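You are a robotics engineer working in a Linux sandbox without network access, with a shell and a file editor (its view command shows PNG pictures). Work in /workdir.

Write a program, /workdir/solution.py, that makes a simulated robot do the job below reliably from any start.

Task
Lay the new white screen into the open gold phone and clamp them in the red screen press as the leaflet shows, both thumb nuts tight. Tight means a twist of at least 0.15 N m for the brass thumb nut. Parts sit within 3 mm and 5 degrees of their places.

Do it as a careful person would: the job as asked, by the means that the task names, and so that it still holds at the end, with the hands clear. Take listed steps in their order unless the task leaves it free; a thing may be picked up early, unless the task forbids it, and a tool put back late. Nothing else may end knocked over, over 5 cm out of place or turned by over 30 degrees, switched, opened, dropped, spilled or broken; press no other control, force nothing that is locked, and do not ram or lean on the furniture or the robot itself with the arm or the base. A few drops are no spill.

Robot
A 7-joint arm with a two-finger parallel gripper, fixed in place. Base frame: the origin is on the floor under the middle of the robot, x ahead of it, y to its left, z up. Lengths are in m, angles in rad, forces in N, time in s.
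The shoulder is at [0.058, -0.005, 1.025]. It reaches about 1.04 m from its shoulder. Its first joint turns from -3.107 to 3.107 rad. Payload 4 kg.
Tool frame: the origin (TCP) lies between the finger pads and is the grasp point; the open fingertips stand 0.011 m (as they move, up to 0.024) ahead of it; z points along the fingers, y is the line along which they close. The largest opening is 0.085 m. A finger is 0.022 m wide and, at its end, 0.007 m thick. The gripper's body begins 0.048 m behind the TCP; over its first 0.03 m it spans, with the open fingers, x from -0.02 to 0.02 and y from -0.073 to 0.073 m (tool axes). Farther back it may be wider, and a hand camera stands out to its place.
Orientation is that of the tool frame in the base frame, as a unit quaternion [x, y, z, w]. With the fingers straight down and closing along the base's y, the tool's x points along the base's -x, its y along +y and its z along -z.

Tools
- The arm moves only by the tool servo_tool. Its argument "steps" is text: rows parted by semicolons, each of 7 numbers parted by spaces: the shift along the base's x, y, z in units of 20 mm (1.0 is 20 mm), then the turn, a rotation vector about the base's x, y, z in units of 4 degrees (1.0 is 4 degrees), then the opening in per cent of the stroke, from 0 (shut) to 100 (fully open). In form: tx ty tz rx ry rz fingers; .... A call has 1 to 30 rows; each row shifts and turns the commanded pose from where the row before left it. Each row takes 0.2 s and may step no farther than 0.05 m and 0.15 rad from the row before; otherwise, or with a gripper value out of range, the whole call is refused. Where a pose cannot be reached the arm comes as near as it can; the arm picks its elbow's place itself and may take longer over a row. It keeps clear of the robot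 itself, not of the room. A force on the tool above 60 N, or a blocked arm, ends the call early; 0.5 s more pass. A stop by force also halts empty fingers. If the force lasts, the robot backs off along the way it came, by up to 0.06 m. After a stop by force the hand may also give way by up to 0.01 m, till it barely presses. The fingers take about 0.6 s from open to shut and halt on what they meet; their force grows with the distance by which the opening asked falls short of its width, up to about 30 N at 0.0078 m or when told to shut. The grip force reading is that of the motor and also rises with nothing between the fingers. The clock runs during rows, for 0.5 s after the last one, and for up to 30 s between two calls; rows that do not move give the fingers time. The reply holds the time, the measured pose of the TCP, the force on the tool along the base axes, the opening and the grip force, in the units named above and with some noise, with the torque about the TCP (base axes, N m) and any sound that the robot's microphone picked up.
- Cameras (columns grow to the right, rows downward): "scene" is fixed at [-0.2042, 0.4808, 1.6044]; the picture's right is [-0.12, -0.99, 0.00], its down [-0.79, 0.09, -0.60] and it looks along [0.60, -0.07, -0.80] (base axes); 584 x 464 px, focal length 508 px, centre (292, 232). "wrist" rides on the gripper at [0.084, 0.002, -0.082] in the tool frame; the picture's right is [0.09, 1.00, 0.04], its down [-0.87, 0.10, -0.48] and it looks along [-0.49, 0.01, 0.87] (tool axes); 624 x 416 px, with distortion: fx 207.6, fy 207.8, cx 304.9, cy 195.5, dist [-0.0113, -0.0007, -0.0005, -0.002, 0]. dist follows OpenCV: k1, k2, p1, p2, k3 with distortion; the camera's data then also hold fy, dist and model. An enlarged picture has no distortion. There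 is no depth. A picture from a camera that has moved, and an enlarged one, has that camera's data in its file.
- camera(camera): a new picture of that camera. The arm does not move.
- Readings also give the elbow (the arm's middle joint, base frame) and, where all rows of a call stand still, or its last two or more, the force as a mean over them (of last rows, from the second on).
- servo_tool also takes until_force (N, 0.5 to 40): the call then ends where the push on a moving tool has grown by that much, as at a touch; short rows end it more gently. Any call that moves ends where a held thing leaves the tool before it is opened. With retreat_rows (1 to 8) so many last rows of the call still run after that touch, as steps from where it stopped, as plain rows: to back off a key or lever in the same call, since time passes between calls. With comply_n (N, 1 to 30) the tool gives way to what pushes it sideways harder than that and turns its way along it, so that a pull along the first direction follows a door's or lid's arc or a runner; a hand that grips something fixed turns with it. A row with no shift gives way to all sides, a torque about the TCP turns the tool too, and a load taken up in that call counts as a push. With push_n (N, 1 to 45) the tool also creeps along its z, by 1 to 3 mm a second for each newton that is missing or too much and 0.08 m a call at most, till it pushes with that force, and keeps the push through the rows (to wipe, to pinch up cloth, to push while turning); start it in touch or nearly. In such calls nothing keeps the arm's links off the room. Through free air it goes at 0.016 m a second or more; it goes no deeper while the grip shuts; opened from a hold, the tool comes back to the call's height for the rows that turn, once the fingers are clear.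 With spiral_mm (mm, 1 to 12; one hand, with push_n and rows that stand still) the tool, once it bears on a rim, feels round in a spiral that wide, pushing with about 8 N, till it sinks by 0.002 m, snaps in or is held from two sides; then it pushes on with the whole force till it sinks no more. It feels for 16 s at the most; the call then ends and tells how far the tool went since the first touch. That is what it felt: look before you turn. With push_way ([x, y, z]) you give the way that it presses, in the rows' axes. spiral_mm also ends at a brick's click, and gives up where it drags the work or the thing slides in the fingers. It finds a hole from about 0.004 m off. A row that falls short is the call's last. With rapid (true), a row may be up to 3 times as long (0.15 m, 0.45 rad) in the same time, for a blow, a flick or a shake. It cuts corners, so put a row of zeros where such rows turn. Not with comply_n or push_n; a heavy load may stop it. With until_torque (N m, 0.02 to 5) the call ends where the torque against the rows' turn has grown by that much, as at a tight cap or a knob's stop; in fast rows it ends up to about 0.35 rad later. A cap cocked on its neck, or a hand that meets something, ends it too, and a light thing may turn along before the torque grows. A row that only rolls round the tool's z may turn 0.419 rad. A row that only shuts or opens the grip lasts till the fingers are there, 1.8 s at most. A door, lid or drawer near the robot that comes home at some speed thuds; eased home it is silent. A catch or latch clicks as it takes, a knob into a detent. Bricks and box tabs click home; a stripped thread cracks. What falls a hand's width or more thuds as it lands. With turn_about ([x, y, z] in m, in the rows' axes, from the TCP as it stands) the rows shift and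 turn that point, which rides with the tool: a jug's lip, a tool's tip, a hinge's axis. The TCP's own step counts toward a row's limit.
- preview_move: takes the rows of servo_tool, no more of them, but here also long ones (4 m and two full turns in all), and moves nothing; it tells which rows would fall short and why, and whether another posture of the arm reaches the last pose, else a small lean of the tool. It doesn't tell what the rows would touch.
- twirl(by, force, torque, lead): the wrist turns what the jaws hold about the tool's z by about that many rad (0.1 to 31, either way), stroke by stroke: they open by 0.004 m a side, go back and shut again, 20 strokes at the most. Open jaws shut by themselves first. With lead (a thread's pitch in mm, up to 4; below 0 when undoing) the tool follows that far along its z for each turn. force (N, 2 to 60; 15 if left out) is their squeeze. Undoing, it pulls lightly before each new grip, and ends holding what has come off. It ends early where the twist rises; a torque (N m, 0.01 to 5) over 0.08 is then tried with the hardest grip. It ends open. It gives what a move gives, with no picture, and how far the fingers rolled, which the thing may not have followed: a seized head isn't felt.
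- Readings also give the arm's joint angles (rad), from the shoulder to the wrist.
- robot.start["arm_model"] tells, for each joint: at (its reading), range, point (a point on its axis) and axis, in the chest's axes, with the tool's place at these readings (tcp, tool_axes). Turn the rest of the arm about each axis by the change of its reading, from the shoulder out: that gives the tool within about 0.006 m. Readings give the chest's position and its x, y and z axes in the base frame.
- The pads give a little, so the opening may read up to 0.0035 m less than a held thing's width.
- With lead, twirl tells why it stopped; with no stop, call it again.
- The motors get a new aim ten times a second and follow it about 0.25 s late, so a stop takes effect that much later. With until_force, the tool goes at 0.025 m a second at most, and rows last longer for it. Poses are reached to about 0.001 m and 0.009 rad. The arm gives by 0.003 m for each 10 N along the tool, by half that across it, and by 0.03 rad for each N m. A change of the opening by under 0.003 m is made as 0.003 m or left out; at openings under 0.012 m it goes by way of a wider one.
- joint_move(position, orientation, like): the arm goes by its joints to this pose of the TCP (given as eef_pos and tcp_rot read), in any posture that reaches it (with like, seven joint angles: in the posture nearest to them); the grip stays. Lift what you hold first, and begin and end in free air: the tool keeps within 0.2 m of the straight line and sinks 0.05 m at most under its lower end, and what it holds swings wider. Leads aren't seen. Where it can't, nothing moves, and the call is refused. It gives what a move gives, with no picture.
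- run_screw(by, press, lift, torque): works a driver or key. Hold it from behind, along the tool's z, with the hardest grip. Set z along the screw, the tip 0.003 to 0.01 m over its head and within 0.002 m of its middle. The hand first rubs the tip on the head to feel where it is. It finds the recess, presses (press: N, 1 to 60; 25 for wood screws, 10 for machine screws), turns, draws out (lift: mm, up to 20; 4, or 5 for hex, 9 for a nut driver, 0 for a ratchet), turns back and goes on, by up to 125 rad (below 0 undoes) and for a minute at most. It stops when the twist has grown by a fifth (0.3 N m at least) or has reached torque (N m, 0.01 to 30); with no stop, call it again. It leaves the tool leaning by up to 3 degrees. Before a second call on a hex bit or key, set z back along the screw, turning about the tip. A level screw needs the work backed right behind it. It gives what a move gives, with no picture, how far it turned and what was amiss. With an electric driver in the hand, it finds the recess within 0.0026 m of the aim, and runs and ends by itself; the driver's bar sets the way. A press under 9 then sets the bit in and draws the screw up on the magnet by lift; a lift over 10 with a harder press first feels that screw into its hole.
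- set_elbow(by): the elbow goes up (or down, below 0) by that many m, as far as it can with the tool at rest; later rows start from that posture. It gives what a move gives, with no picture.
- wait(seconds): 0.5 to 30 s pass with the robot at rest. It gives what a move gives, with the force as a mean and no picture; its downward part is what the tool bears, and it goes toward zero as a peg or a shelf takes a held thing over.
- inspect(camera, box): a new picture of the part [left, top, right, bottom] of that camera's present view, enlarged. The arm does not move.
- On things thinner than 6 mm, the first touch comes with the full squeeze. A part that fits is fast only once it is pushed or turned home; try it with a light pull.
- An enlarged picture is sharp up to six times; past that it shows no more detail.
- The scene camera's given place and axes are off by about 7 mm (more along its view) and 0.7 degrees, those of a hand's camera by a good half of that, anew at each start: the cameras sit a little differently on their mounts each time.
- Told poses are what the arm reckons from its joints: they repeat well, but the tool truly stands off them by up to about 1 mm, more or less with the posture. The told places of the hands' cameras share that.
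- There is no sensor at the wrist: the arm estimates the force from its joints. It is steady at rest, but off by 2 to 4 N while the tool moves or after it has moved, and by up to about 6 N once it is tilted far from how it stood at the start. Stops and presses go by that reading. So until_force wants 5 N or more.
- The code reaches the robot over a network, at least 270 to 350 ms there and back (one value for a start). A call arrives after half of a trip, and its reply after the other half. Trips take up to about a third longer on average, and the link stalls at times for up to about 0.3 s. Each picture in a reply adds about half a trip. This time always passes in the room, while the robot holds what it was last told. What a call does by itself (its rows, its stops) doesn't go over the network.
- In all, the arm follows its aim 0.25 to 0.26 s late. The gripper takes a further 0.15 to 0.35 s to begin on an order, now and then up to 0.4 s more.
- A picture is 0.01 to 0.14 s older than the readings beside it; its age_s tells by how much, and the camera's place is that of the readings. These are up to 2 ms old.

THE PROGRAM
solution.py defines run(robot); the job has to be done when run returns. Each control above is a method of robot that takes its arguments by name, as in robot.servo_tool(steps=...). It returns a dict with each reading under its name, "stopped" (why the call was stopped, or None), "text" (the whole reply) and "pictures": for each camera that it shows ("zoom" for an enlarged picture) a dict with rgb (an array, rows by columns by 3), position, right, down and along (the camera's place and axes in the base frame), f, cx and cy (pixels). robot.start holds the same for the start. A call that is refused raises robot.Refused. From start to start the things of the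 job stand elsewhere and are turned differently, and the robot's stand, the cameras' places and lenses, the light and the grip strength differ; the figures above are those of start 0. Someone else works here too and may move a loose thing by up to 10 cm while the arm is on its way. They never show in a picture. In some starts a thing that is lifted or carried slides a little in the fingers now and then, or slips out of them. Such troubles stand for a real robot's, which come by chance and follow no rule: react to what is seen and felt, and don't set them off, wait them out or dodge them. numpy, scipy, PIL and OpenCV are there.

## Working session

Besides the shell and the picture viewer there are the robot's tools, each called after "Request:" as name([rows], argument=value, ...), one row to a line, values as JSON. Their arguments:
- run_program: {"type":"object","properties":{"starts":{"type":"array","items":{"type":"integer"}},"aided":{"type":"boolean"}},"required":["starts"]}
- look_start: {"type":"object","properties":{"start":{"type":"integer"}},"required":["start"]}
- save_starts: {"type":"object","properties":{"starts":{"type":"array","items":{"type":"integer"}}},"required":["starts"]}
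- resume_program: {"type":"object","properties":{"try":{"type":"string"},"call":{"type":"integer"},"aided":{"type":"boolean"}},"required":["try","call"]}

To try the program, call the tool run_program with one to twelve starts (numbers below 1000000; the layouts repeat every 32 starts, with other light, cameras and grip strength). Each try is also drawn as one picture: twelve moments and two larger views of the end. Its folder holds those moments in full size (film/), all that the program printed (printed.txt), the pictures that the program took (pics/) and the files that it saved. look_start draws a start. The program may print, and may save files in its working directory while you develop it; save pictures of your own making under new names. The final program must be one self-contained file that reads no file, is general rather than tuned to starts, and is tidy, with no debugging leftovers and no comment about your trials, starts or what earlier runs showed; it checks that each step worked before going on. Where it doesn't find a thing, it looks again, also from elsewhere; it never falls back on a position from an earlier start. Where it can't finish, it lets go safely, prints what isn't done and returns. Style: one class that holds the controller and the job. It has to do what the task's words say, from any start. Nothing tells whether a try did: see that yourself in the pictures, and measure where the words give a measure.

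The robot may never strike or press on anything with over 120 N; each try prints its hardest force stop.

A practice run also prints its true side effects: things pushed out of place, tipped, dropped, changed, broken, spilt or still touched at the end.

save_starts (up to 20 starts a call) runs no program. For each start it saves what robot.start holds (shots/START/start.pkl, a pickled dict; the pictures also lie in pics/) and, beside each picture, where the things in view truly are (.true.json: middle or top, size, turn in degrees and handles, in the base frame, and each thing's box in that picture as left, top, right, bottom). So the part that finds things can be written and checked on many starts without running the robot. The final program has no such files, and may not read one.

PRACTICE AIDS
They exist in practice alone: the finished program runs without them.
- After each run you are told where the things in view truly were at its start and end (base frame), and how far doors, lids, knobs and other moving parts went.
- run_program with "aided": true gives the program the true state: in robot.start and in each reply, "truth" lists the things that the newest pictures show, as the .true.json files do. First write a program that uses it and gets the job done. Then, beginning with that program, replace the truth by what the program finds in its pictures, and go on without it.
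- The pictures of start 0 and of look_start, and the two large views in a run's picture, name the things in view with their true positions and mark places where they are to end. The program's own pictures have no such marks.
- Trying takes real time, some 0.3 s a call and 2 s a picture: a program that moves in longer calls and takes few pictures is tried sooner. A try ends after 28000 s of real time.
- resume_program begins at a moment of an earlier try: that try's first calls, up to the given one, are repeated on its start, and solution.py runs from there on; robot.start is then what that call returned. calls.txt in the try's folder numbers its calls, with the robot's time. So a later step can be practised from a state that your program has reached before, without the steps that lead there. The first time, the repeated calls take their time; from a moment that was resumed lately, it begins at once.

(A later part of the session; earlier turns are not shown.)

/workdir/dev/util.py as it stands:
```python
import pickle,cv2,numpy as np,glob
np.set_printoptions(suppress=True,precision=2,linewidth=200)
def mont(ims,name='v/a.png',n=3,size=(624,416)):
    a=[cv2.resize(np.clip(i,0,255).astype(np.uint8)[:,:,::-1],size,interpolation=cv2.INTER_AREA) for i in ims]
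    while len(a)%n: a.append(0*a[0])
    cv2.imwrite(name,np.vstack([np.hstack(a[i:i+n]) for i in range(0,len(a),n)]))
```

View /workdir/v/a.png

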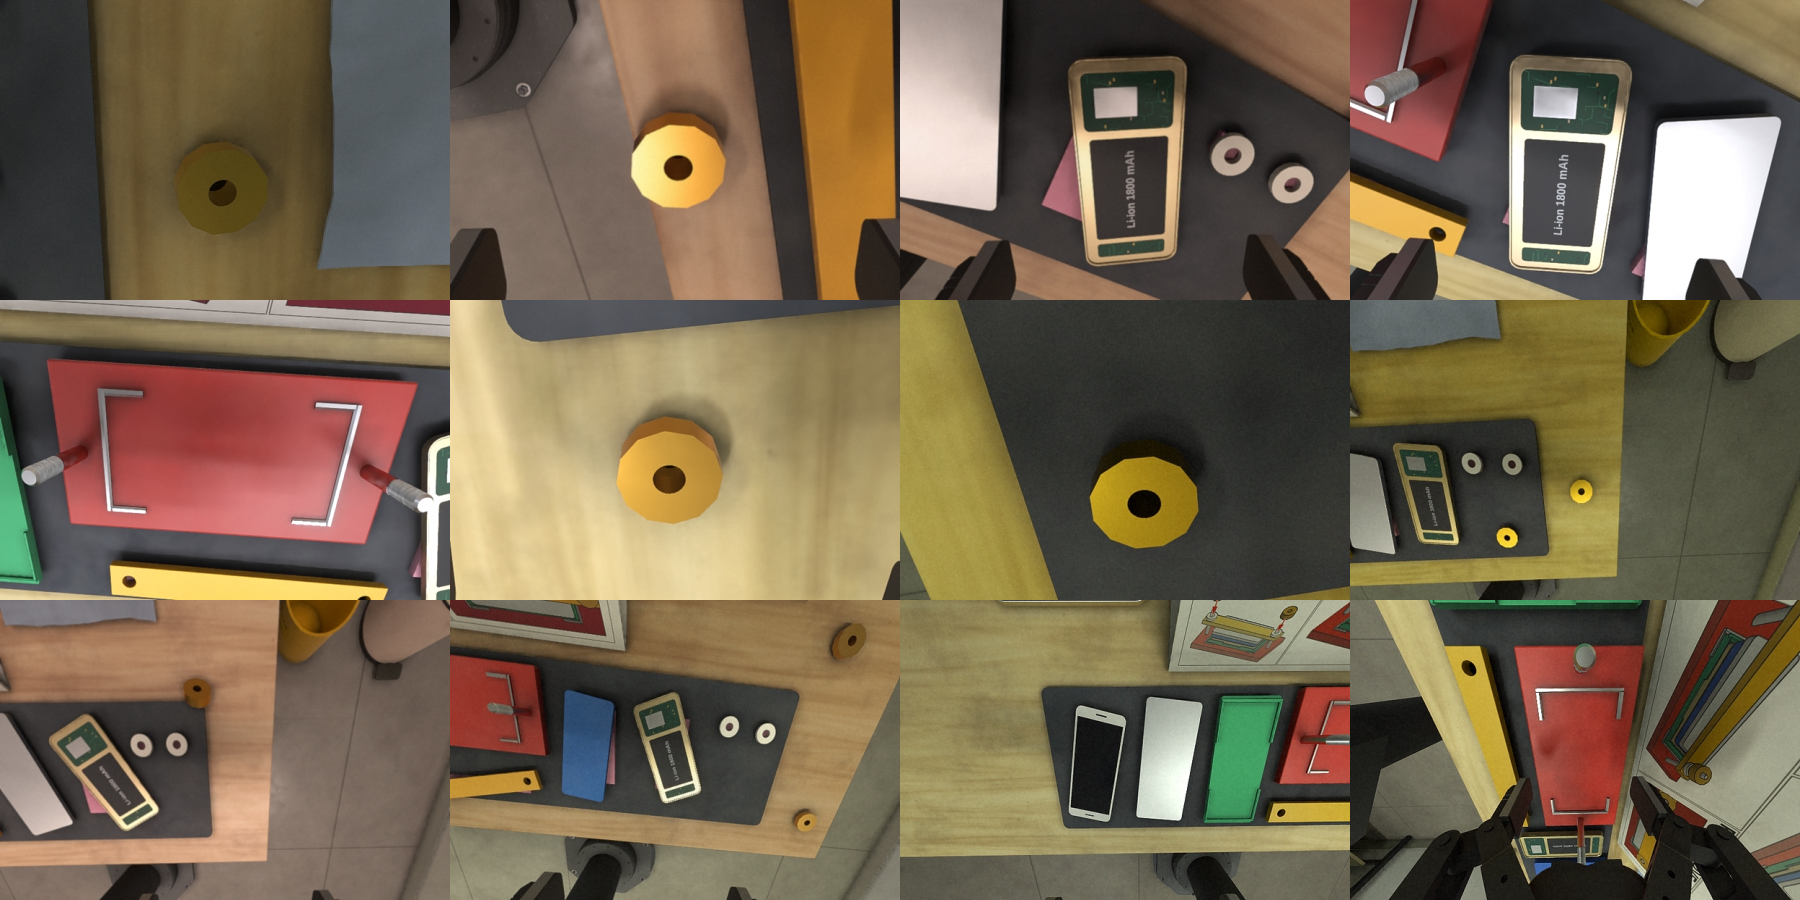

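```bash
cd /workdir; cat > dev/p1_geo.py <<'E'
"""Lays the new screen into the open phone and clamps both in the screen press.

The hand camera is calibrated on the press. Every part is then found by its outline, measured again in
the fingers, laid in its place by touch and looked at once more before the next one is fetched.

Poses are 4 x 4 matrices. A part's frame has its origin in the middle of its top face, x along its
length and z up. The press's frame lies on its base, x to the right and y toward the leaflet.
"""
from types import SimpleNamespace

import cv2
import numpy as np
from scipy import fft, ndimage
from scipy.optimize import least_squares
from scipy.spatial.transform import Rotation

MM = 0.001
DEG = np.pi / 180
UP = np.array([0.0, 0.0, 1.0])
FINGERS_DOWN = np.diag([1.0, -1.0, -1.0, 1.0])


# ---------------------------------------------------------------------------------------- geometry

def pose(x=0.0, y=0.0, z=0.0, yaw=0.0, lean=(0.0, 0.0, 0.0)):
    """The pose at a place, turned about z by yaw and then by the rotation vector lean."""
    out = np.eye(4)
    out[:3, :3] = cv2.Rodrigues(np.array(lean, float))[0] @ cv2.Rodrigues(UP * yaw)[0]
    out[:3, 3] = x, y, z
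    return out


def inverse(frame):
    return np.linalg.inv(frame)


def carried(frame, points):
    """Points given in a frame, in the axes in which that frame is given."""
    return np.asarray(points, float) @ frame[:3, :3].T + frame[:3, 3]


def as_step(frame):
    """A pose as six numbers: its shift and its rotation vector."""
    return np.r_[frame[:3, 3], Rotation.from_matrix(frame[:3, :3]).as_rotvec()]


def from_step(step):
    return pose(*step[:3], lean=step[3:6])


def yaw_of(frame):
    return np.arctan2(frame[1, 0], frame[0, 0])


def tilt_of(frame):
    return np.arccos(np.clip(frame[2, 2], -1, 1))


def lean_of(axis):
    """The rotation vector that takes the vertical to this axis by the shortest way."""
    about = np.cross(UP, axis)
    return about / max(np.linalg.norm(about), 1e-9) * np.arccos(np.clip(axis[2], -1, 1))


def wrapped(angle, period=2 * np.pi):
    return (angle + period / 2) % period - period / 2


def apart(a, b):
    """The level distance between two poses."""
    return np.linalg.norm(a[:2, 3] - b[:2, 3])


def corners(low, high):
    return np.array([[x, y, z] for x in (low[0], high[0]) for y in (low[1], high[1]) for z in (low[2], high[2])])


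E
cat > dev/p2_parts.py <<'E'
# ------------------------------------------------------------------------------- shapes of the parts

# How the colour inside an edge differs from that outside it; ANY takes every change of colour.
ANY, LIGHT, DARK = (0, 0, 0), (0.58, 0.58, 0.58), (-0.58, -0.58, -0.58)
RED, GREEN, BLUE, YELLOW = (0.8, -0.6, 0), (-0.6, 0.8, 0), (-0.6, 0, 0.8), (0.3, 0.6, -0.7)
STEEL = (-0.2, 0.7, 0.7)
# An edge shows always, or only where the wall that it bounds faces the camera, or faces away from it.
ALWAYS, FACING, AVERTED = 0, 1, -1


def edge(start, end, z, colour, shows=ALWAYS, spacing=2.0):
    """Points along a level edge that has the inside on its left: place, outward normal, colour, shows."""
    start, end = np.array(start, float), np.array(end, float)
    length = np.linalg.norm(end - start)
    count = max(1, round(length / spacing))
    along = (end - start) / length
    return np.array([[*(start + (end - start) * (i + 0.5) / count), z, along[1], -along[0], 0, *colour, shows]
                     for i in range(count)])


def oblong(length, width, corner, z, colour, shows=ALWAYS, x=0.0):
    """The straight stretches of a rectangle with rounded corners."""
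    a, b = length / 2, width / 2
    return np.vstack([edge((x - a + corner, -b), (x + a - corner, -b), z, colour, shows, 3.0),
                      edge((x + a, corner - b), (x + a, b - corner), z, colour, shows, 1.5),
                      edge((x + a - corner, b), (x - a + corner, b), z, colour, shows, 3.0),
                      edge((x - a, b - corner), (x - a, corner - b), z, colour, shows, 1.5)])


def ring(across, z, colour, shows=ALWAYS, x=0.0, sides=24):
    """A regular polygon, given its width across the flats."""
    turns = (np.arange(sides + 1) + 0.5) * 2 * np.pi / sides
    points = np.c_[np.cos(turns), np.sin(turns)] * across / 2 / np.cos(np.pi / sides) + (x, 0)
    return np.vstack([edge(a, b, z, colour, shows, 3.0) for a, b in zip(points, points[1:])])


def brackets(length, width, gap, z, colour, shows=ALWAYS):
    """A rectangle whose long sides are open in the middle."""
    points = oblong(length, width, 3, z, colour, shows)
    return points[abs(points[:, 0]) > gap / 2]


def shape(name, size, symmetry, colour, outline, detail=()):
    """A part in mm. The outline finds it, the detail helps to place it exactly."""
    return dict(name=name, size=size, symmetry=symmetry * DEG, colour=colour,
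                outline=np.vstack(outline), edges=np.vstack([*outline, *detail]))


SHAPES = dict(
    press=shape('screen press', (200, 95, 14), 180, 'red',
                [oblong(200, 95, 3, -0.5, RED, AVERTED), oblong(200, 95, 3, -13.5, RED, FACING)],
                [brackets(144, 70.6, 96, 2.5, STEEL, AVERTED), brackets(144, 70.6, 96, 0, STEEL, FACING)]),
    mould=shape('silicone mould', (136.8, 62.2, 10.2), 180, 'green',
                [oblong(129.4, 62.2, 3, 0, GREEN, AVERTED), oblong(136.8, 62.2, 4, -10.2, GREEN, FACING)]),
    phone=shape('gold phone', (124.4, 57.2, 7.4), 360, 'gold',
                [oblong(124.4, 57.2, 8, 0, LIGHT), oblong(65, 42, 2, -2, DARK, x=-9), oblong(29, 46, 4, -2, DARK, x=42),
                 oblong(10, 42, 3, -2, DARK, x=-50)]),
    screen=shape('new screen', (121, 53.8, 2.7), 180, 'framed',
                 [oblong(121, 53.8, 7, 0, LIGHT), oblong(100.4, 49, 1, 0, DARK)]),
    pad=shape('foam pad', (124.4, 57.2, 8.3), 180, 'blue',
              [oblong(124.4, 57.2, 7, 0, BLUE, AVERTED), oblong(124.4, 57.2, 7, -8.3, BLUE, FACING)]),
    plate=shape('pressure plate', (128.6, 59.2, 6.3), 180, 'silver', [oblong(128.6, 59.2, 6, 0, LIGHT)]),
    bar=shape('cross bar', (200, 25.2, 8.4), 180, 'yellow',
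              [oblong(200, 25.2, 2, 0, YELLOW), ring(10, 0, DARK, x=-85.5), ring(10, 0, DARK, x=85.5)]),
    washer=shape('washer', (23.1, 23.1, 5.2), 15, 'white', [ring(23.1, 0, LIGHT, sides=36), ring(9.5, 0, DARK)]),
    nut=shape('thumb nut', (28.4, 28.4, 14.7), 30, 'brass', [ring(28.4, 0, ANY, sides=12), ring(9.2, 0, DARK)]),
)


def scaled(kind, scale):
    """The part of this kind in metres, for a kit of the given scale."""
    part = SimpleNamespace(kind=kind, **SHAPES[kind])
    unit = np.r_[[scale * MM] * 3, np.ones(7)]
    part.size, part.outline, part.edges = np.array(part.size) * scale * MM, part.outline * unit, part.edges * unit
    return part


E
cat > dev/p3_vision.py <<'E'
# ------------------------------------------------------------------------------------------ vision

def camera_pose(picture):
    axes = np.stack([picture['right'], picture['down'], picture['along']], axis=1)
    return pose(*picture['position'], lean=Rotation.from_matrix(axes).as_rotvec())


def view_of(picture, correction):
    """A picture with its camera. The mask 'free' is cleared where something is known to be in the way."""
    rgb = np.asarray(picture['rgb'], np.float32)
    return SimpleNamespace(rgb=rgb, pose=camera_pose(picture) @ correction, f=picture['f'],
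                           centre=np.array([picture['cx'], picture['cy']]) - 0.5,
                           free=np.ones(rgb.shape[:2], np.uint8))


def project(view, points):
    local = (points - view.pose[:3, 3]) @ view.pose[:3, :3]
    return local[..., :2] / np.maximum(local[..., 2:], 5 * MM) * view.f + view.centre


def sample(image, pixels):
    pixels = np.clip(pixels, -9, 9999).astype(np.float32)
    rows = pixels.reshape(len(pixels), -1, 2)
    return cv2.remap(image, rows, None, cv2.INTER_LINEAR).reshape(pixels.shape[:-1] + image.shape[2:])


def in_sight(view, pixels):
    inside = ((pixels > 2) & (pixels < np.array(view.free.shape[::-1]) - 3)).all(axis=-1)
    return inside & (sample(view.free, pixels) > 0)


def hide(view, points):
    """Marks what lies behind the convex body with these corners as not seen."""
    hull = cv2.convexHull(np.clip(project(view, points), -30000, 30000).astype(np.int32))
    cv2.fillConvexPoly(view.free, hull, 0)


def showing(view, edges, frame):
    """Those of a part's edge points that the part itself does not hide."""
    eye = carried(inverse(frame), view.pose[:3, 3])
    return edges[((eye - edges[:, :3]) * edges[:, 3:6]).sum(axis=1) * edges[:, 9] >= 0]


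def search(view, part, middle, reach, turns, cell, count=8):
    """The best places for the part's outline in the level plane through middle, as (score, pose).

    The picture is redrawn on that plane, and the directions of its edges are matched with the outline
    in each of the given turns. reach is how far from middle the part may lie, along middle's x and y.
    """
    half = np.ceil((np.array(reach) + 0.6 * np.hypot(*part.size[:2]) + 8 * MM) / cell).astype(int)
    xs, ys = np.meshgrid(np.arange(-half[0], half[0] + 1) * cell, np.arange(-half[1], half[1] + 1) * cell)
    pixels = project(view, carried(middle, np.dstack([xs, ys, 0 * xs])))
    eye = carried(inverse(middle), view.pose[:3, 3])
    smooth = cv2.GaussianBlur(view.rgb, (0, 0), max(0.4, 0.5 * cell * view.f / np.linalg.norm(eye)))
    plane = cv2.GaussianBlur(np.log(sample(smooth, pixels) + 15), (0, 0), 0.8)
    slope = (cv2.Sobel(plane, cv2.CV_32F, 1, 0) + 1j * cv2.Sobel(plane, cv2.CV_32F, 0, 1)) / 8
    field = (slope ** 2).sum(axis=2) / ((abs(slope) ** 2).sum(axis=2) + 0.03 ** 2)
    field *= ndimage.binary_erosion(in_sight(view, pixels), iterations=2)
    padded = [fft.next_fast_len(n) for n in field.shape]
    spectrum = fft.fft2(field, padded)
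    best, which = np.full(field.shape, -1.0), np.zeros(field.shape, int)
    for index, turn in enumerate(turns):
        points = showing(view, part.outline, middle @ turn)
        ends = [carried(turn, points[:, :3] + shift * np.cross(UP, points[:, 3:6])) for shift in (0, 0.1 * MM)]
        at, beside = [eye + (end - eye) * eye[2] / (eye[2] - end[:, 2:]) for end in ends]
        normal = (beside - at)[:, 1] - 1j * (beside - at)[:, 0]
        stencil = np.zeros(padded, np.complex64)
        cells = np.round(at[:, 1::-1] / cell).astype(int) % padded
        np.add.at(stencil, tuple(cells.T), (normal / abs(normal)) ** 2 / len(points))
        score = fft.ifft2(spectrum * fft.fft2(stencil).conj()).real[:field.shape[0], :field.shape[1]]
        which[score > best] = index
        best = np.maximum(best, score)
    best[(abs(xs) > reach[0]) | (abs(ys) > reach[1])] = -1
    found = []
    for _ in range(count):
        peak = np.unravel_index(best.argmax(), best.shape)
        if best[peak] < 0.3:
            break
        found.append((best[peak], middle @ pose(xs[peak], ys[peak]) @ turns[which[peak]]))
        best[np.hypot(xs - xs[peak], ys - ys[peak]) < 4 * cell] = -1
    return found


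def match_edges(view, edges, frame, reach):
    """Looks across each edge point of a part, as far as reach, for the edge in the picture."""
    edges = showing(view, edges, frame)
    at = project(view, carried(frame, edges[:, :3]))
    seen = in_sight(view, at)
    if seen.sum() < 6:
        return None
    edges, at = edges[seen], at[seen]
    points = carried(frame, edges[:, :3])
    along = project(view, points + 0.1 * MM * np.cross(UP, edges[:, 3:6]) @ frame[:3, :3].T) - at
    along /= np.linalg.norm(along, axis=1, keepdims=True)
    normal = along[:, ::-1] * (-1, 1)
    per_metre = view.f / carried(inverse(view.pose), points)[:, 2]
    span = np.clip(reach * per_metre, 2.0, 60.0)
    steps = np.arange(-np.ceil(span.max()) - 3, np.ceil(span.max()) + 3.1, 0.5)
    line = at[:, None] + steps[:, None] * normal[:, None]
    profile = sum(sample(view.rgb, line + side * along[:, None]) for side in (-2, -1, 0, 1, 2)) / 5
    fall = -2 * ndimage.gaussian_filter1d(profile, 1.6, axis=1, order=1, mode='nearest')
    colour = edges[:, None, 6:9]
    strength = np.where(colour.any(axis=2), (fall * colour).sum(axis=2), np.linalg.norm(fall, axis=2))
    peaks = (strength == ndimage.maximum_filter1d(strength, 5, axis=1)) & in_sight(view, line)
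    merit = np.sqrt(np.maximum(strength, 0)) * peaks * np.maximum(1 - (steps / span[:, None] / 1.3) ** 2, 0)
    rows, pick = np.arange(len(at)), np.clip(merit.argmax(axis=1), 1, len(steps) - 2)
    before, peak, after = (strength[rows, pick + i] for i in (-1, 0, 1))
    offset = steps[pick] + np.clip(0.25 * (after - before) / np.maximum(2 * peak - before - after, 1e-6), -0.5, 0.5)
    weight = np.clip((peak - 1.0) / 3.0, 0, 1) * (merit[rows, pick] > 0)
    return SimpleNamespace(view=view, points=edges[:, :3], pixels=at + offset[:, None] * normal, normal=normal,
                           weight=weight, span=span, slack=np.maximum(0.8, 0.25 * MM * per_metre),
                           share=seen.mean())


def misfit(match, frame):
    """How many pixels each matched edge lies from where the pose puts it."""
    return ((project(match.view, carried(frame, match.points)) - match.pixels) * match.normal).sum(axis=1)


def fit(views, edges, guess, freedom, reach=2.5 * MM):
    """The pose near the guess at which the edges lie on those in the views, and the share that does.

    freedom tells how far each of the pose's six numbers may be from the guess.
    """
    step = np.zeros(6)
    for shrink in (1.0, 0.7, 0.45, 0.3, 0.2):
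        matches = [match_edges(view, edges, guess @ from_step(step), reach * shrink) for view in views]
        matches = [match for match in matches if match]
        if not matches:
            return guess, 0.0

        def errors(at, matches=matches):
            frame = guess @ from_step(at)
            return np.concatenate([misfit(match, frame) for match in matches])

        weight = np.concatenate([match.weight for match in matches])
        span = np.concatenate([match.span for match in matches])
        error = errors(step)
        slopes = np.stack([(errors(step + nudge) - error) / 1e-5 for nudge in np.eye(6) * 1e-5], axis=1)
        for _ in range(4):
            weighted = slopes.T * weight / (1 + (error / (0.3 * span)) ** 2) / span ** 2
            stiffness = 1 / np.square(freedom)
            step = step - np.linalg.solve(weighted @ slopes + np.diag(stiffness), weighted @ error + stiffness * step)
            error = errors(step)
    good = (abs(error) < np.concatenate([match.slack for match in matches])) & (weight > 0.2)
    return guess @ from_step(step), good.mean() * min(1.0, 2 * max(match.share for match in matches))


E
cat >> dev/util.py <<'E'
import os
for f in ('p1_geo','p2_parts','p3_vision'): exec(compile(open(f'/workdir/dev/{f}.py').read(),f,'exec'))
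def overlay(view,edges,T,S=2,crop=True,gain=None,pad=25):
    g=gain or min(3,235/np.percentile(view.rgb,99))
    im=cv2.resize(np.clip(view.rgb*g,0,255).astype(np.uint8),None,fx=S,fy=S,interpolation=cv2.INTER_CUBIC)
    cs,_=cv2.findContours(cv2.resize(1-view.free,None,fx=S,fy=S),cv2.RETR_LIST,cv2.CHAIN_APPROX_SIMPLE); cv2.drawContours(im,cs,-1,(0,128,255),1)
    if T is None: return im
    uv=(project(view,carried(T,showing(view,edges,T)[:,:3]))+.5)*S-.5
    for p in uv: cv2.circle(im,tuple(int(x) for x in np.clip(p*16,-1e6,1e6)),20,(255,0,255),-1,cv2.LINE_AA,4)
    return im
def tpose(t): return pose(*t['centre'][:2],t['foot_top_z'][1],t['yaw']*DEG)
E
cat > dev/t1.py <<'E'
import sys; sys.path.insert(0,'dev')
from util import *
ims=[]
for s in (4,9,24,13,5,16):
    L=pickle.load(open(f'runs/006_start{s}/log.pkl','rb'))
    t=[t for t in L[0]['truth'] if t['name']=='red screen press'][0]; k=t['size'][0]/.2
    print(s,t['size'],t['foot_top_z'],[ (l['p'][2]-.0241+.0562-np.sqrt(.0565**2-(l['w']/2-.006)**2)) for l in L if l['tag']=='touch'],[round(l['pic']['f']) for l in L if l['tag']=='c'])
    T=tpose(t); T[2,3]=t['foot_top_z'][0]+.014*k; part=scaled('press',k)
    for l in L:
        if l['tag']=='c':
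            v=view_of(l['pic'],np.eye(4))
            sc,G=search(v,part,T,(.02,.02),[pose(yaw=a*DEG) for a in(-2,0,2)],.001)[0]
            F,q=fit([v],part.edges,G,[.01,.01,.01,.01,.01,.03])
            if s in (24,13): ims.append(overlay(v,part.edges,F)); print(round(sc,2),round(q,2),as_step(inverse(T)@F)*1e3)
mont([ims[i] for i in(1,2,7,9)],n=2,size=(936,624))
E
python3 dev/t1.py
```

```text
4 [0.18, 0.085, 0.07] [0.775, 0.846] [np.float64(0.7882901188456342)] [510, 503, 346, 250, 342, 252]
9 [0.203, 0.096, 0.079] [0.772, 0.851] [np.float64(0.7864085856010617)] [418, 370, 260, 200, 260, 200]
24 [0.188, 0.089, 0.073] [0.759, 0.832] [np.float64(0.7723085856010617)] [460, 453, 299, 239, 300, 240]
0.96 0.87 [-3.43  0.56 -0.9  -4.74 -3.48 -6.34]
0.93 0.7 [ 1.11  1.58  0.11  9.93 -0.15 -5.89]
0.9 0.85 [ 2.53 -1.74 -0.23 -0.69  1.17 -4.98]
0.93 0.9 [ 1.44 -1.84 -0.33  2.5  -4.33 -5.87]
0.88 0.89 [-2.04  0.75 -0.43 -4.35 -1.32 -7.19]
0.94 0.87 [-1.14  0.93 -0.21 -3.57  3.57 -6.01]
13 [0.177, 0.084, 0.069] [0.76, 0.829] [np.float64(0.7729085856010617)] [489, 479, 320, 240, 326, 243]
0.97 0.88 [-2.26 -3.29  1.43 -6.09 -8.24 -6.41]
0.9 0.7 [-2.47  1.71  2.32  7.31  2.25 -5.32]
0.86 0.85 [ 2.82  2.17  2.05  0.08  2.45 -4.22]
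0.86 0.87 [ 1.56  2.22  2.39  2.87 -1.   -5.3 ]
0.88 0.9 [-2.34 -2.5   1.51 -6.65 -6.55 -6.45]
0.89 0.87 [-1.76 -2.5   2.05 -3.   -1.77 -5.99]
5 [0.206, 0.097, 0.08] [0.763, 0.843] [np.float64(0.7778271059880622)] [405, 376, 272, 192, 273, 193]
16 [0.188, 0.089, 0.073] [0.771, 0.845] [np.float64(0.7847271059880622)] [479, 464, 324, 245, 316, 243]
```

View /workdir/v/a.png

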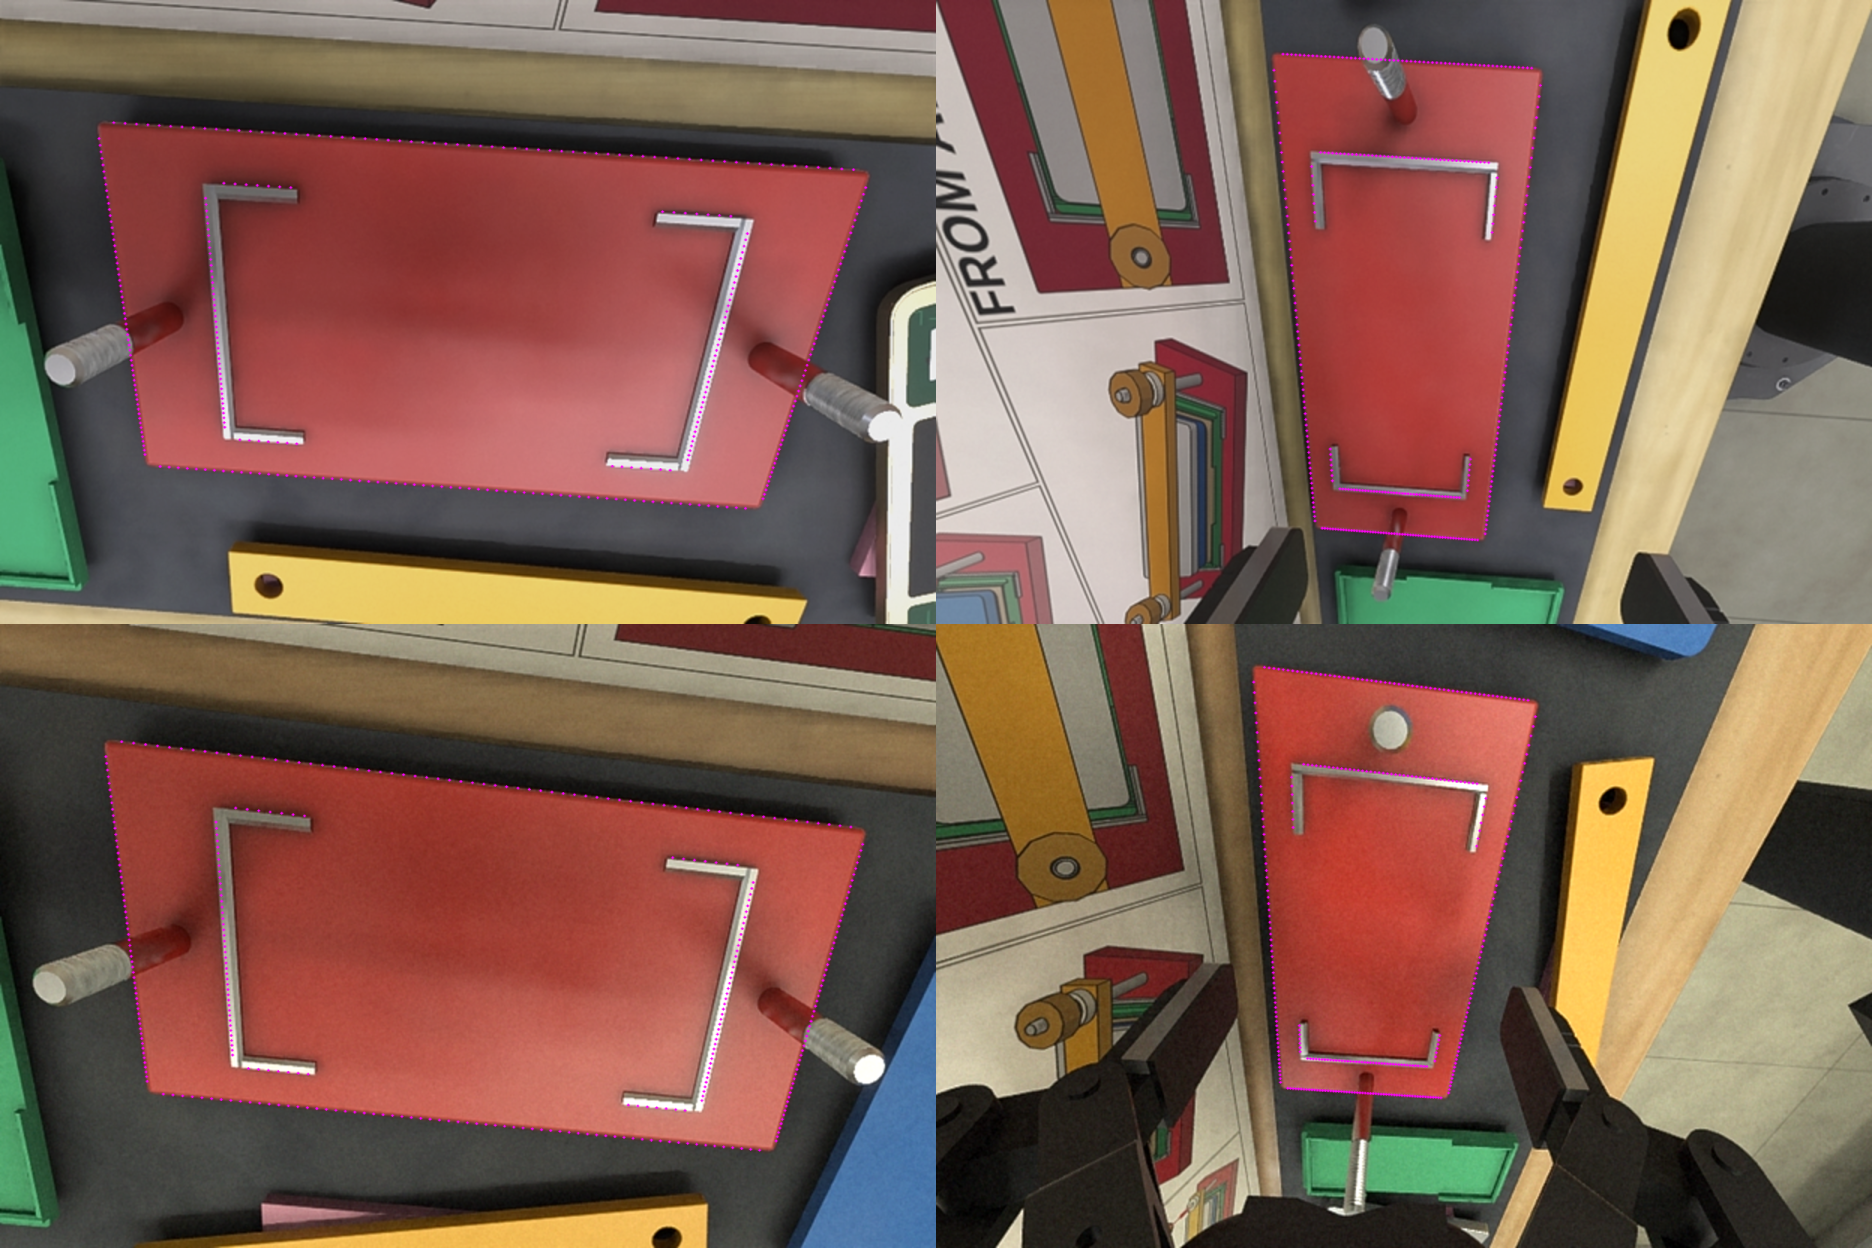

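```bash
cd /workdir; cat > dev/t2.py <<'E'
import sys; sys.path.insert(0,'dev')
from util import *
G0=dict(W=94.6,zt=-.3,zb=-13.5,ol=143.5,ow=70,oz=2.5,fl=143.5,fw=70,il=138,iw=64.4,al=139,aw=65,az=2,sx=85.5,sz=64,sd=6.4,ppx=0,ppy=0)
names=list(G0)
def grp(g):
    def br(l,w,z,c,s,inner=False):
        e=brackets(141,67,100,z,c,s); e=e[(abs(e[:,1])<28)|(abs(e[:,0])<66)]
        e[:,0]+=e[:,3]*(l-141)/2; e[:,1]+=e[:,4]*(w-67)/2
        if inner: e[:,3:6]*=-1
        return e
    def ob(w,z,s):
        e=oblong(200,95,3,z,RED,s); e[:,1]+=e[:,4]*(w-95)/2; return e
    return [ob(g['W'],g['zt'],AVERTED),ob(g['W'],g['zb'],FACING),br(g['ol'],g['ow'],g['oz'],STEEL,AVERTED),br(g['fl'],g['fw'],0,STEEL,FACING),
      br(g['il'],g['iw'],0,STEEL,FACING,1),br(g['al'],g['aw'],g['az'],STEEL,AVERTED,1),ring(g['sd'],g['sz'],LIGHT,x=g['sx']),ring(g['sd'],g['sz'],LIGHT,x=-g['sx'])]
def E(g,k): return np.vstack(grp(g))*np.r_[[k*MM]*3,np.ones(7)]
gid=np.concatenate([[i]*len(e) for i,e in enumerate(grp(G0))])
D=[]
for s in (0,4,9,24,13,5,16):
    L=pickle.load(open(f'runs/006_start{s}/log.pkl' if s else 'runs/005_start0/log.pkl','rb'))
    t=[t for t in L[0]['truth'] if t['name']=='red screen press'][0]; k=t['size'][0]/.2
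    z=[(l['p'][2]-.0241+.0562-np.sqrt(.0565**2-(l['w']/2-.006)**2)) for l in L if l['tag']=='touch'][0] if s else .7812
    T=tpose(t); T[2,3]=z; part=scaled('press',k); V=[]
    for l in L:
        if l['tag'] in('c','press'):
            v=view_of(l['pic'],np.eye(4)); v.p0=v.pose
            sc,G=search(v,part,T,(.02,.02),[pose(yaw=a*DEG) for a in(-2,0,2)],.001)[0]
            v.rel=inverse(v.pose)@fit([v],part.edges,G,[.01,.01,.01,.01,.01,.03])[0]; V.append(v)
    D.append(dict(s=s,V=V,z=z,x=np.r_[np.zeros(6),T[0,3],T[1,3],yaw_of(T),k],t=t))
g=dict(G0)
for it in range(4):
    for d in D:
        e=E(g,d['x'][9]); d['M']=[]
        for v in d['V']:
            F,q=fit([v],e,v.pose@v.rel,[.01]*6,.0012); v.rel=inverse(v.pose)@F
            m=match_edges(v,e,F,.0008); vis=((carried(inverse(F),v.pose[:3,3])-e[:,:3])*e[:,3:6]).sum(1)*e[:,9]>=0
            m.idx=np.where(vis&in_sight(v,project(v,carried(F,e[:,:3]))))[0]; d['M'].append(m)
    def one(d,x,e):
        o=[]
        for m in d['M']:
            m.view.pose=m.view.p0@from_step(x[:6]); m.points=e[m.idx,:3]*x[9]
            o.append((misfit(m,pose(x[6],x[7],d['z'],x[8]))+m.normal@pp)*m.weight)
        return np.concatenate(o)
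    def res(y):
        global pp
        gg=dict(zip(names,y)); e=E(gg,1); pp=np.array([gg['ppx'],gg['ppy']])
        return np.concatenate([one(d,x,e) for d,x in zip(D,y[len(names):].reshape(-1,10)*1e-3)]+[(y[:len(names)]-list(G0.values()))*.1])
    r=least_squares(res,np.r_[list(g.values()),np.concatenate([d['x'] for d in D])*1e3],loss='soft_l1' if it==0 else 'cauchy',f_scale=.4,max_nfev=25)
    g=dict(zip(names,r.x)); res(r.x)
    for d,x in zip(D,r.x[len(names):].reshape(-1,10)): d['x']=x*1e-3
print({k:round(float(v),2) for k,v in g.items()},np.median(abs(r.fun)))
ids=np.concatenate([gid[m.idx] for d in D for m in d['M']]); print([(i,int((ids==i).sum()),round(float(np.median(abs(r.fun[:len(ids)][ids==i]))),2)) for i in range(8)])
for d in D:
    x=d['x']; print(d['s'],x[:8]*1e3,x[8]/DEG,x[9],d['t']['centre'],d['t']['size'])
    P=pose(x[6],x[7],d['z'],x[8])
    print('   ',*[as_step(inverse(P)@v.pose@v.rel)[:3]*1e3 for v in d['V'][-6:]])
pickle.dump({d['s']:(d['x'],d['z']) for d in D},open('dev/cal.pkl','wb'))
E
time python3 dev/t2.py
```

```text
{'W': 94.63, 'zt': -2.25, 'zb': -12.29, 'ol': 144.57, 'ow': 69.85, 'oz': 1.79, 'fl': 144.07, 'fw': 69.55, 'il': 138.26, 'iw': 63.77, 'al': 140.33, 'aw': 65.42, 'az': 2.01, 'sx': 86.23, 'sz': 62.19, 'sd': 6.26, 'ppx': -0.11, 'ppy': 0.98} 0.1535522303182428
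[(0, 10964, 0.13), (1, 378, 0.12), (2, 3543, 0.16), (3, 829, 0.22), (4, 3483, 0.25), (5, 869, 0.11), (6, 974, 0.23), (7, 1011, 0.3)]
0 [  1.68  -2.3   -3.09   4.54   4.55  -5.95 404.24 463.49] -44.64284120686965 1.0012021243588487 [0.404, 0.464, 0.806] [0.2, 0.095, 0.078]
    [-0.45 -0.02  0.45] [0.26 0.2  0.3 ] [ 0.05 -0.55  0.24] [ 0.16 -0.16  0.05] [1.31 0.06 0.59] [9.55 0.01 0.07]
4 [  1.98  -6.76   2.53   2.29  -0.58   9.79 493.3  341.69] -43.35955782831271 0.8994234792182826 [0.494, 0.342, 0.81] [0.18, 0.085, 0.07]
    [ 0.41 -0.07  0.44] [-0.02 -0.35  0.07] [-0.45 -0.14  0.01] [-0.47  0.15  0.08] [ 0.41 -0.04  0.46] [0.43 0.03 0.41]
9 [ -0.14   2.52 -12.68  -2.51  -2.11   3.28 374.41 409.64] -39.24527337523275 1.0152503393545698 [0.374, 0.41, 0.811] [0.203, 0.096, 0.079]
    [ 0.58 -0.07  0.18] [-0.03 -0.41  0.25] [-1.32  0.67  8.51] [-3.36  5.79 15.73] [-5.89  0.73 12.05] [-21.27   4.74  14.36]
24 [ -1.62  -0.91   2.18 -11.89   1.64   1.96 368.78 446.51] -40.35090649016753 0.9376787762126417 [0.369, 0.447, 0.795] [0.188, 0.089, 0.073]
    [0.33 0.01 0.24] [-0.04 -0.27  0.3 ] [-0.44 -0.23  0.21] [-0.37  0.09  0.31] [ 0.65 -0.11  0.27] [0.39 0.03 0.5 ]
13 [ -0.07  -0.08   4.04  -5.15  14.01 -12.33 502.67 386.87] -50.32530126013528 0.8832404052062212 [0.503, 0.387, 0.794] [0.177, 0.084, 0.069]
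    [ 0.49 -0.03  0.3 ] [-0.1  -0.37  0.23] [-0.3  -0.   -0.12] [-0.42  0.12  0.45] [ 0.02  0.02 -0.03] [0.43 0.2  0.13]
5 [ -1.72  -2.77  -2.95  -3.45  -0.08  -5.11 406.77 421.38] -50.34296825840112 1.0253782138937995 [0.407, 0.422, 0.803] [0.206, 0.097, 0.08]
    [ 0.47 -0.11  0.29] [-0.01 -0.37  0.23] [-0.58  0.08  0.71] [-0.44 -0.02  0.2 ] [ 0.62 -0.12  0.49] [ 0.42 -0.18  0.66]
16 [ -0.88  -5.71  -1.58  -0.85  -5.61   0.14 314.73 460.2 ] -38.23661587225824 0.9409376347195583 [0.315, 0.46, 0.808] [0.188, 0.089, 0.073]
    [ 0.42 -0.08  0.21] [ 0.01 -0.43  0.2 ] [-0.39  0.07  0.49] [0.15 0.2  0.56] [0.42 0.01 0.17] [ 0.46 -0.13  0.13]
real	0m41.480s
user	0m50.279s
sys	0m0.635s
```

```bash
cd /workdir; sed -i 's/if s in (24,13)/if s in (9,)/; s/for i in(1,2,7,9)\],n=2,size=(936,624)/for i in(2,4,5)],n=3/' dev/t1.py; python3 dev/t1.py | sed -n 2,8p
```

```text
9 [0.203, 0.096, 0.079] [0.772, 0.851] [np.float64(0.7864085856010617)] [418, 370, 260, 200, 260, 200]
0.69 0.88 [  2.81   0.72 -14.32  -4.01  -7.41  -1.08]
0.82 0.33 [-4.33  1.77 -3.34  0.78 -0.6  -1.14]
0.73 0.4 [-5.39  0.47 -3.28  1.58  0.58 -0.14]
0.69 0.38 [-4.76  4.3  -1.05  0.74 -1.09 -0.67]
0.75 0.38 [-6.3   1.78 -0.32  1.58  4.28 -1.17]
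0.81 0.4 [-16.45   6.04   0.81   1.84  -1.82   0.79]
```

View /workdir/v/a.png

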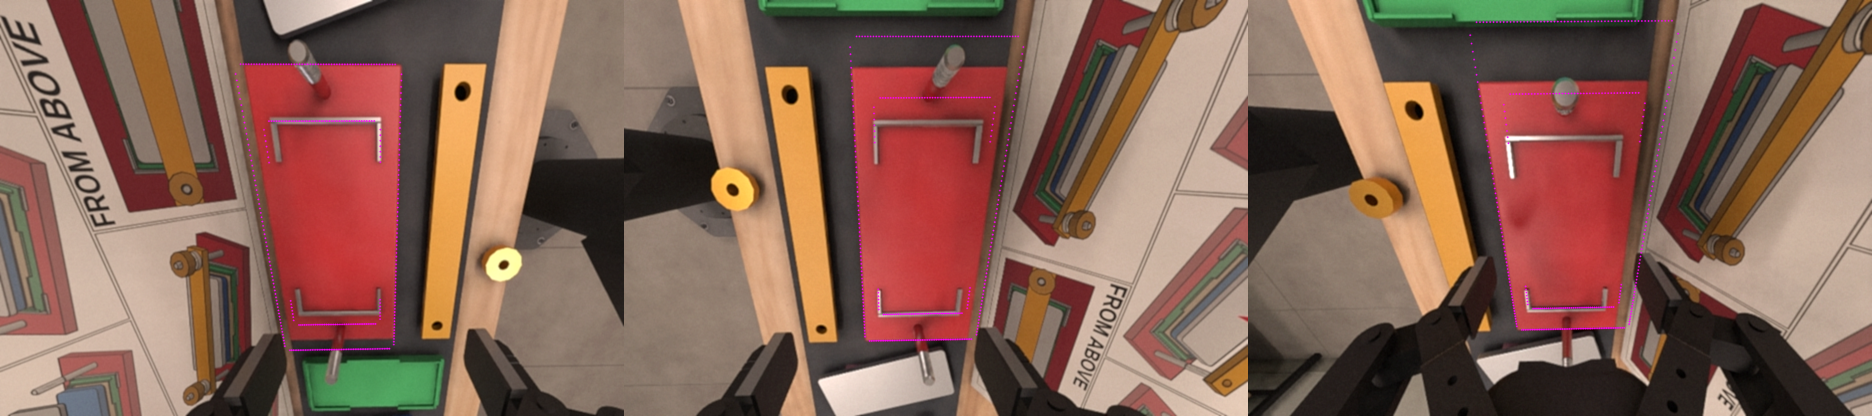

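```bash
cd /workdir; python3 - <<'E'
s=open('dev/t2.py').read()
s=s.replace("sc,G=search(v,part,T,(.02,.02),[pose(yaw=a*DEG) for a in(-2,0,2)],.001)[0]","sc,G=max((search(v,part,T@pose(z=z*MM),(.02,.02),[pose()],.001)[0] for z in range(-18,19,3)),key=lambda a:a[0])")
s=s.replace("ppx=0,ppy=0","ppx=0,ppy=0,fz=0,iz=0,asp=0,ff=0").replace("g['fw'],0,","g['fw'],g['fz'],").replace("g['iw'],0,","g['iw'],g['iz'],").replace("g['zt']","-.3")
s=s.replace("+m.normal@pp)","+m.normal@pp[:2]+(m.normal*(m.pixels-m.view.centre)*[pp[3],pp[2]+pp[3]]).sum(1)*1e-3)").replace("gg['ppy']]","gg['ppy'],gg['asp'],gg['ff']]")
open('dev/t2.py','w').write(s)
E
python3 dev/t2.py; python3 - <<'E'
import pickle
for s in (4,9):
  L=pickle.load(open(f'/workdir/runs/006_start{s}/log.pkl','rb'))
  print([(l['pic']['rgb'].shape[:2],l['pic']['f'],l['pic']['cx'],l['pic']['cy'],l['pic'].get('fy')) for l in L[:7]])
E
```

```text
[((416, 624), 179.6, 306.4, 215.1, 179.0), ((414, 624), 510.3, 222.2, 314.3, None), ((414, 624), 502.9, 289.5, 302.8, None), ((414, 624), 346.3, 339.8, 257.8, None), ((414, 624), 249.9, 289.6, 146.9, None), ((414, 624), 341.6, 220.6, 246.6, None), ((414, 624), 252.5, 288.7, 145.6, None)]
[((416, 624), 206.9, 311.5, 214.9, 206.7), ((414, 624), 418.3, 269.6, 336.7, None), ((414, 624), 370.2, 325.3, 317.7, None), ((414, 624), 260.2, 376.7, 279.3, None), ((414, 624), 200.3, 317.2, 215.0, None), ((414, 624), 259.5, 263.5, 278.5, None), ((414, 624), 200.3, 318.2, 215.0, None)]Traceback (most recent call last):
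  File "/workdir/dev/t2.py", line 26, in <module>
    sc,G=max((search(v,part,T@pose(z=z*MM),(.02,.02),[pose()],.001)[0] for z in range(-18,19,3)),key=lambda a:a[0])
         ~~~^^^^^^^^^^^^^^^^^^^^^^^^^^^^^^^^^^^^^^^^^^^^^^^^^^^^^^^^^^^^^^^^^^^^^^^^^^^^^^^^^^^^^^^^^^^^^^^^^^^^^^^
  File "/workdir/dev/t2.py", line 26, in <genexpr>
    sc,G=max((search(v,part,T@pose(z=z*MM),(.02,.02),[pose()],.001)[0] for z in range(-18,19,3)),key=lambda a:a[0])
              ~~~~~~~~~~~~~~~~~~~~~~~~~~~~~~~~~~~~~~~~~~~~~~~~~~~~~^^^
IndexError: list index out of range
```

```bash
cd /workdir; sed -i 's/max((search(v,part,T@pose(z=z\*MM),(.02,.02),\[pose()\],.001)\[0\] for z in range(-18,19,3))/max((f for z in range(-18,19,3) for f in search(v,part,T@pose(z=z*MM),(.02,.02),[pose()],.001,1))/' dev/t2.py; python3 dev/t2.py
```

```text
{'W': 94.64, 'zt': -0.3, 'zb': -9.44, 'ol': 144.55, 'ow': 69.84, 'oz': 3.75, 'fl': 144.53, 'fw': 69.72, 'il': 138.01, 'iw': 63.52, 'al': 140.27, 'aw': 65.44, 'az': 3.68, 'sx': 86.32, 'sz': 64.01, 'sd': 6.28, 'ppx': -0.01, 'ppy': 0.5, 'fz': 3.89, 'iz': 2.28, 'asp': 0.95, 'ff': 0.61} 0.13929465085333081
[(0, 10862, 0.12), (1, 442, 0.11), (2, 3508, 0.14), (3, 866, 0.13), (4, 3448, 0.2), (5, 906, 0.11), (6, 999, 0.24), (7, 1061, 0.32)]
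0 [  1.96  -1.33  -4.67   6.22   2.8   -1.2  404.48 463.28] -44.93654706248499 1.000166781323998 [0.404, 0.464, 0.806] [0.2, 0.095, 0.078]
    [-0.24 -0.09  0.33] [-0.34  0.06  0.35] [ 0.01 -0.16  0.33] [ 0.51 -0.16 -0.03] [-0.01  0.08  0.5 ] [ 3.19 -0.02 -0.12]
4 [  1.91  -6.27   0.76   2.57  -0.37   9.62 493.32 341.71] -43.34844606303721 0.899286300545427 [0.494, 0.342, 0.81] [0.18, 0.085, 0.07]
    [ 0.08 -0.07  0.57] [ 0.   -0.09  0.18] [-0.17 -0.2   0.1 ] [-0.21  0.09  0.15] [ 0.09 -0.02  0.55] [0.15 0.04 0.49]
9 [  0.34   2.85 -14.5   -3.05  -3.91   5.42 374.51 409.55] -39.421354772803106 1.0140773512322394 [0.374, 0.41, 0.811] [0.203, 0.096, 0.079]
    [ 0.15 -0.    0.41] [-0.   -0.02  0.37] [-0.17 -0.22  0.29] [-0.22  0.02  0.32] [ 0.16 -0.12  0.53] [ 0.26 -0.03  0.41]
24 [ -1.68  -0.24   0.49 -11.38   1.78   1.99 368.8  446.52] -40.356332636059584 0.93752701752423 [0.369, 0.447, 0.795] [0.188, 0.089, 0.073]
    [-0.04  0.03  0.26] [-0.01  0.01  0.3 ] [-0.14 -0.28  0.19] [-0.12  0.03  0.26] [ 0.33 -0.09  0.26] [0.13 0.04 0.46]
13 [ -0.09   0.48   2.33  -4.84  14.38 -12.56 502.7  386.89] -50.31154595736242 0.8833225465367507 [0.503, 0.387, 0.794] [0.177, 0.084, 0.069]
    [ 0.13 -0.03  0.35] [-0.09 -0.1   0.28] [-0.01 -0.04 -0.09] [-0.16  0.09  0.47] [-0.31  0.02  0.02] [0.17 0.2  0.16]
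5 [ -1.67  -2.07  -4.74  -2.79   0.22  -5.24 406.78 421.39] -50.33648179401086 1.024839659784894 [0.407, 0.422, 0.803] [0.206, 0.097, 0.08]
    [ 0.07 -0.06  0.36] [ 0.03 -0.06  0.24] [-0.24 -0.01  0.68] [-0.16 -0.09  0.12] [ 0.25 -0.08  0.48] [ 0.15 -0.14  0.62]
16 [ -0.84  -5.07  -3.42  -0.4   -5.56   0.29 314.76 460.2 ] -38.24808248740162 0.9411529350288452 [0.315, 0.46, 0.808] [0.188, 0.089, 0.073]
    [ 0.06 -0.01  0.26] [ 0.06 -0.15  0.27] [-0.1  -0.01  0.52] [0.39 0.11 0.6 ] [0.1  0.07 0.21] [ 0.19 -0.08  0.18]
```

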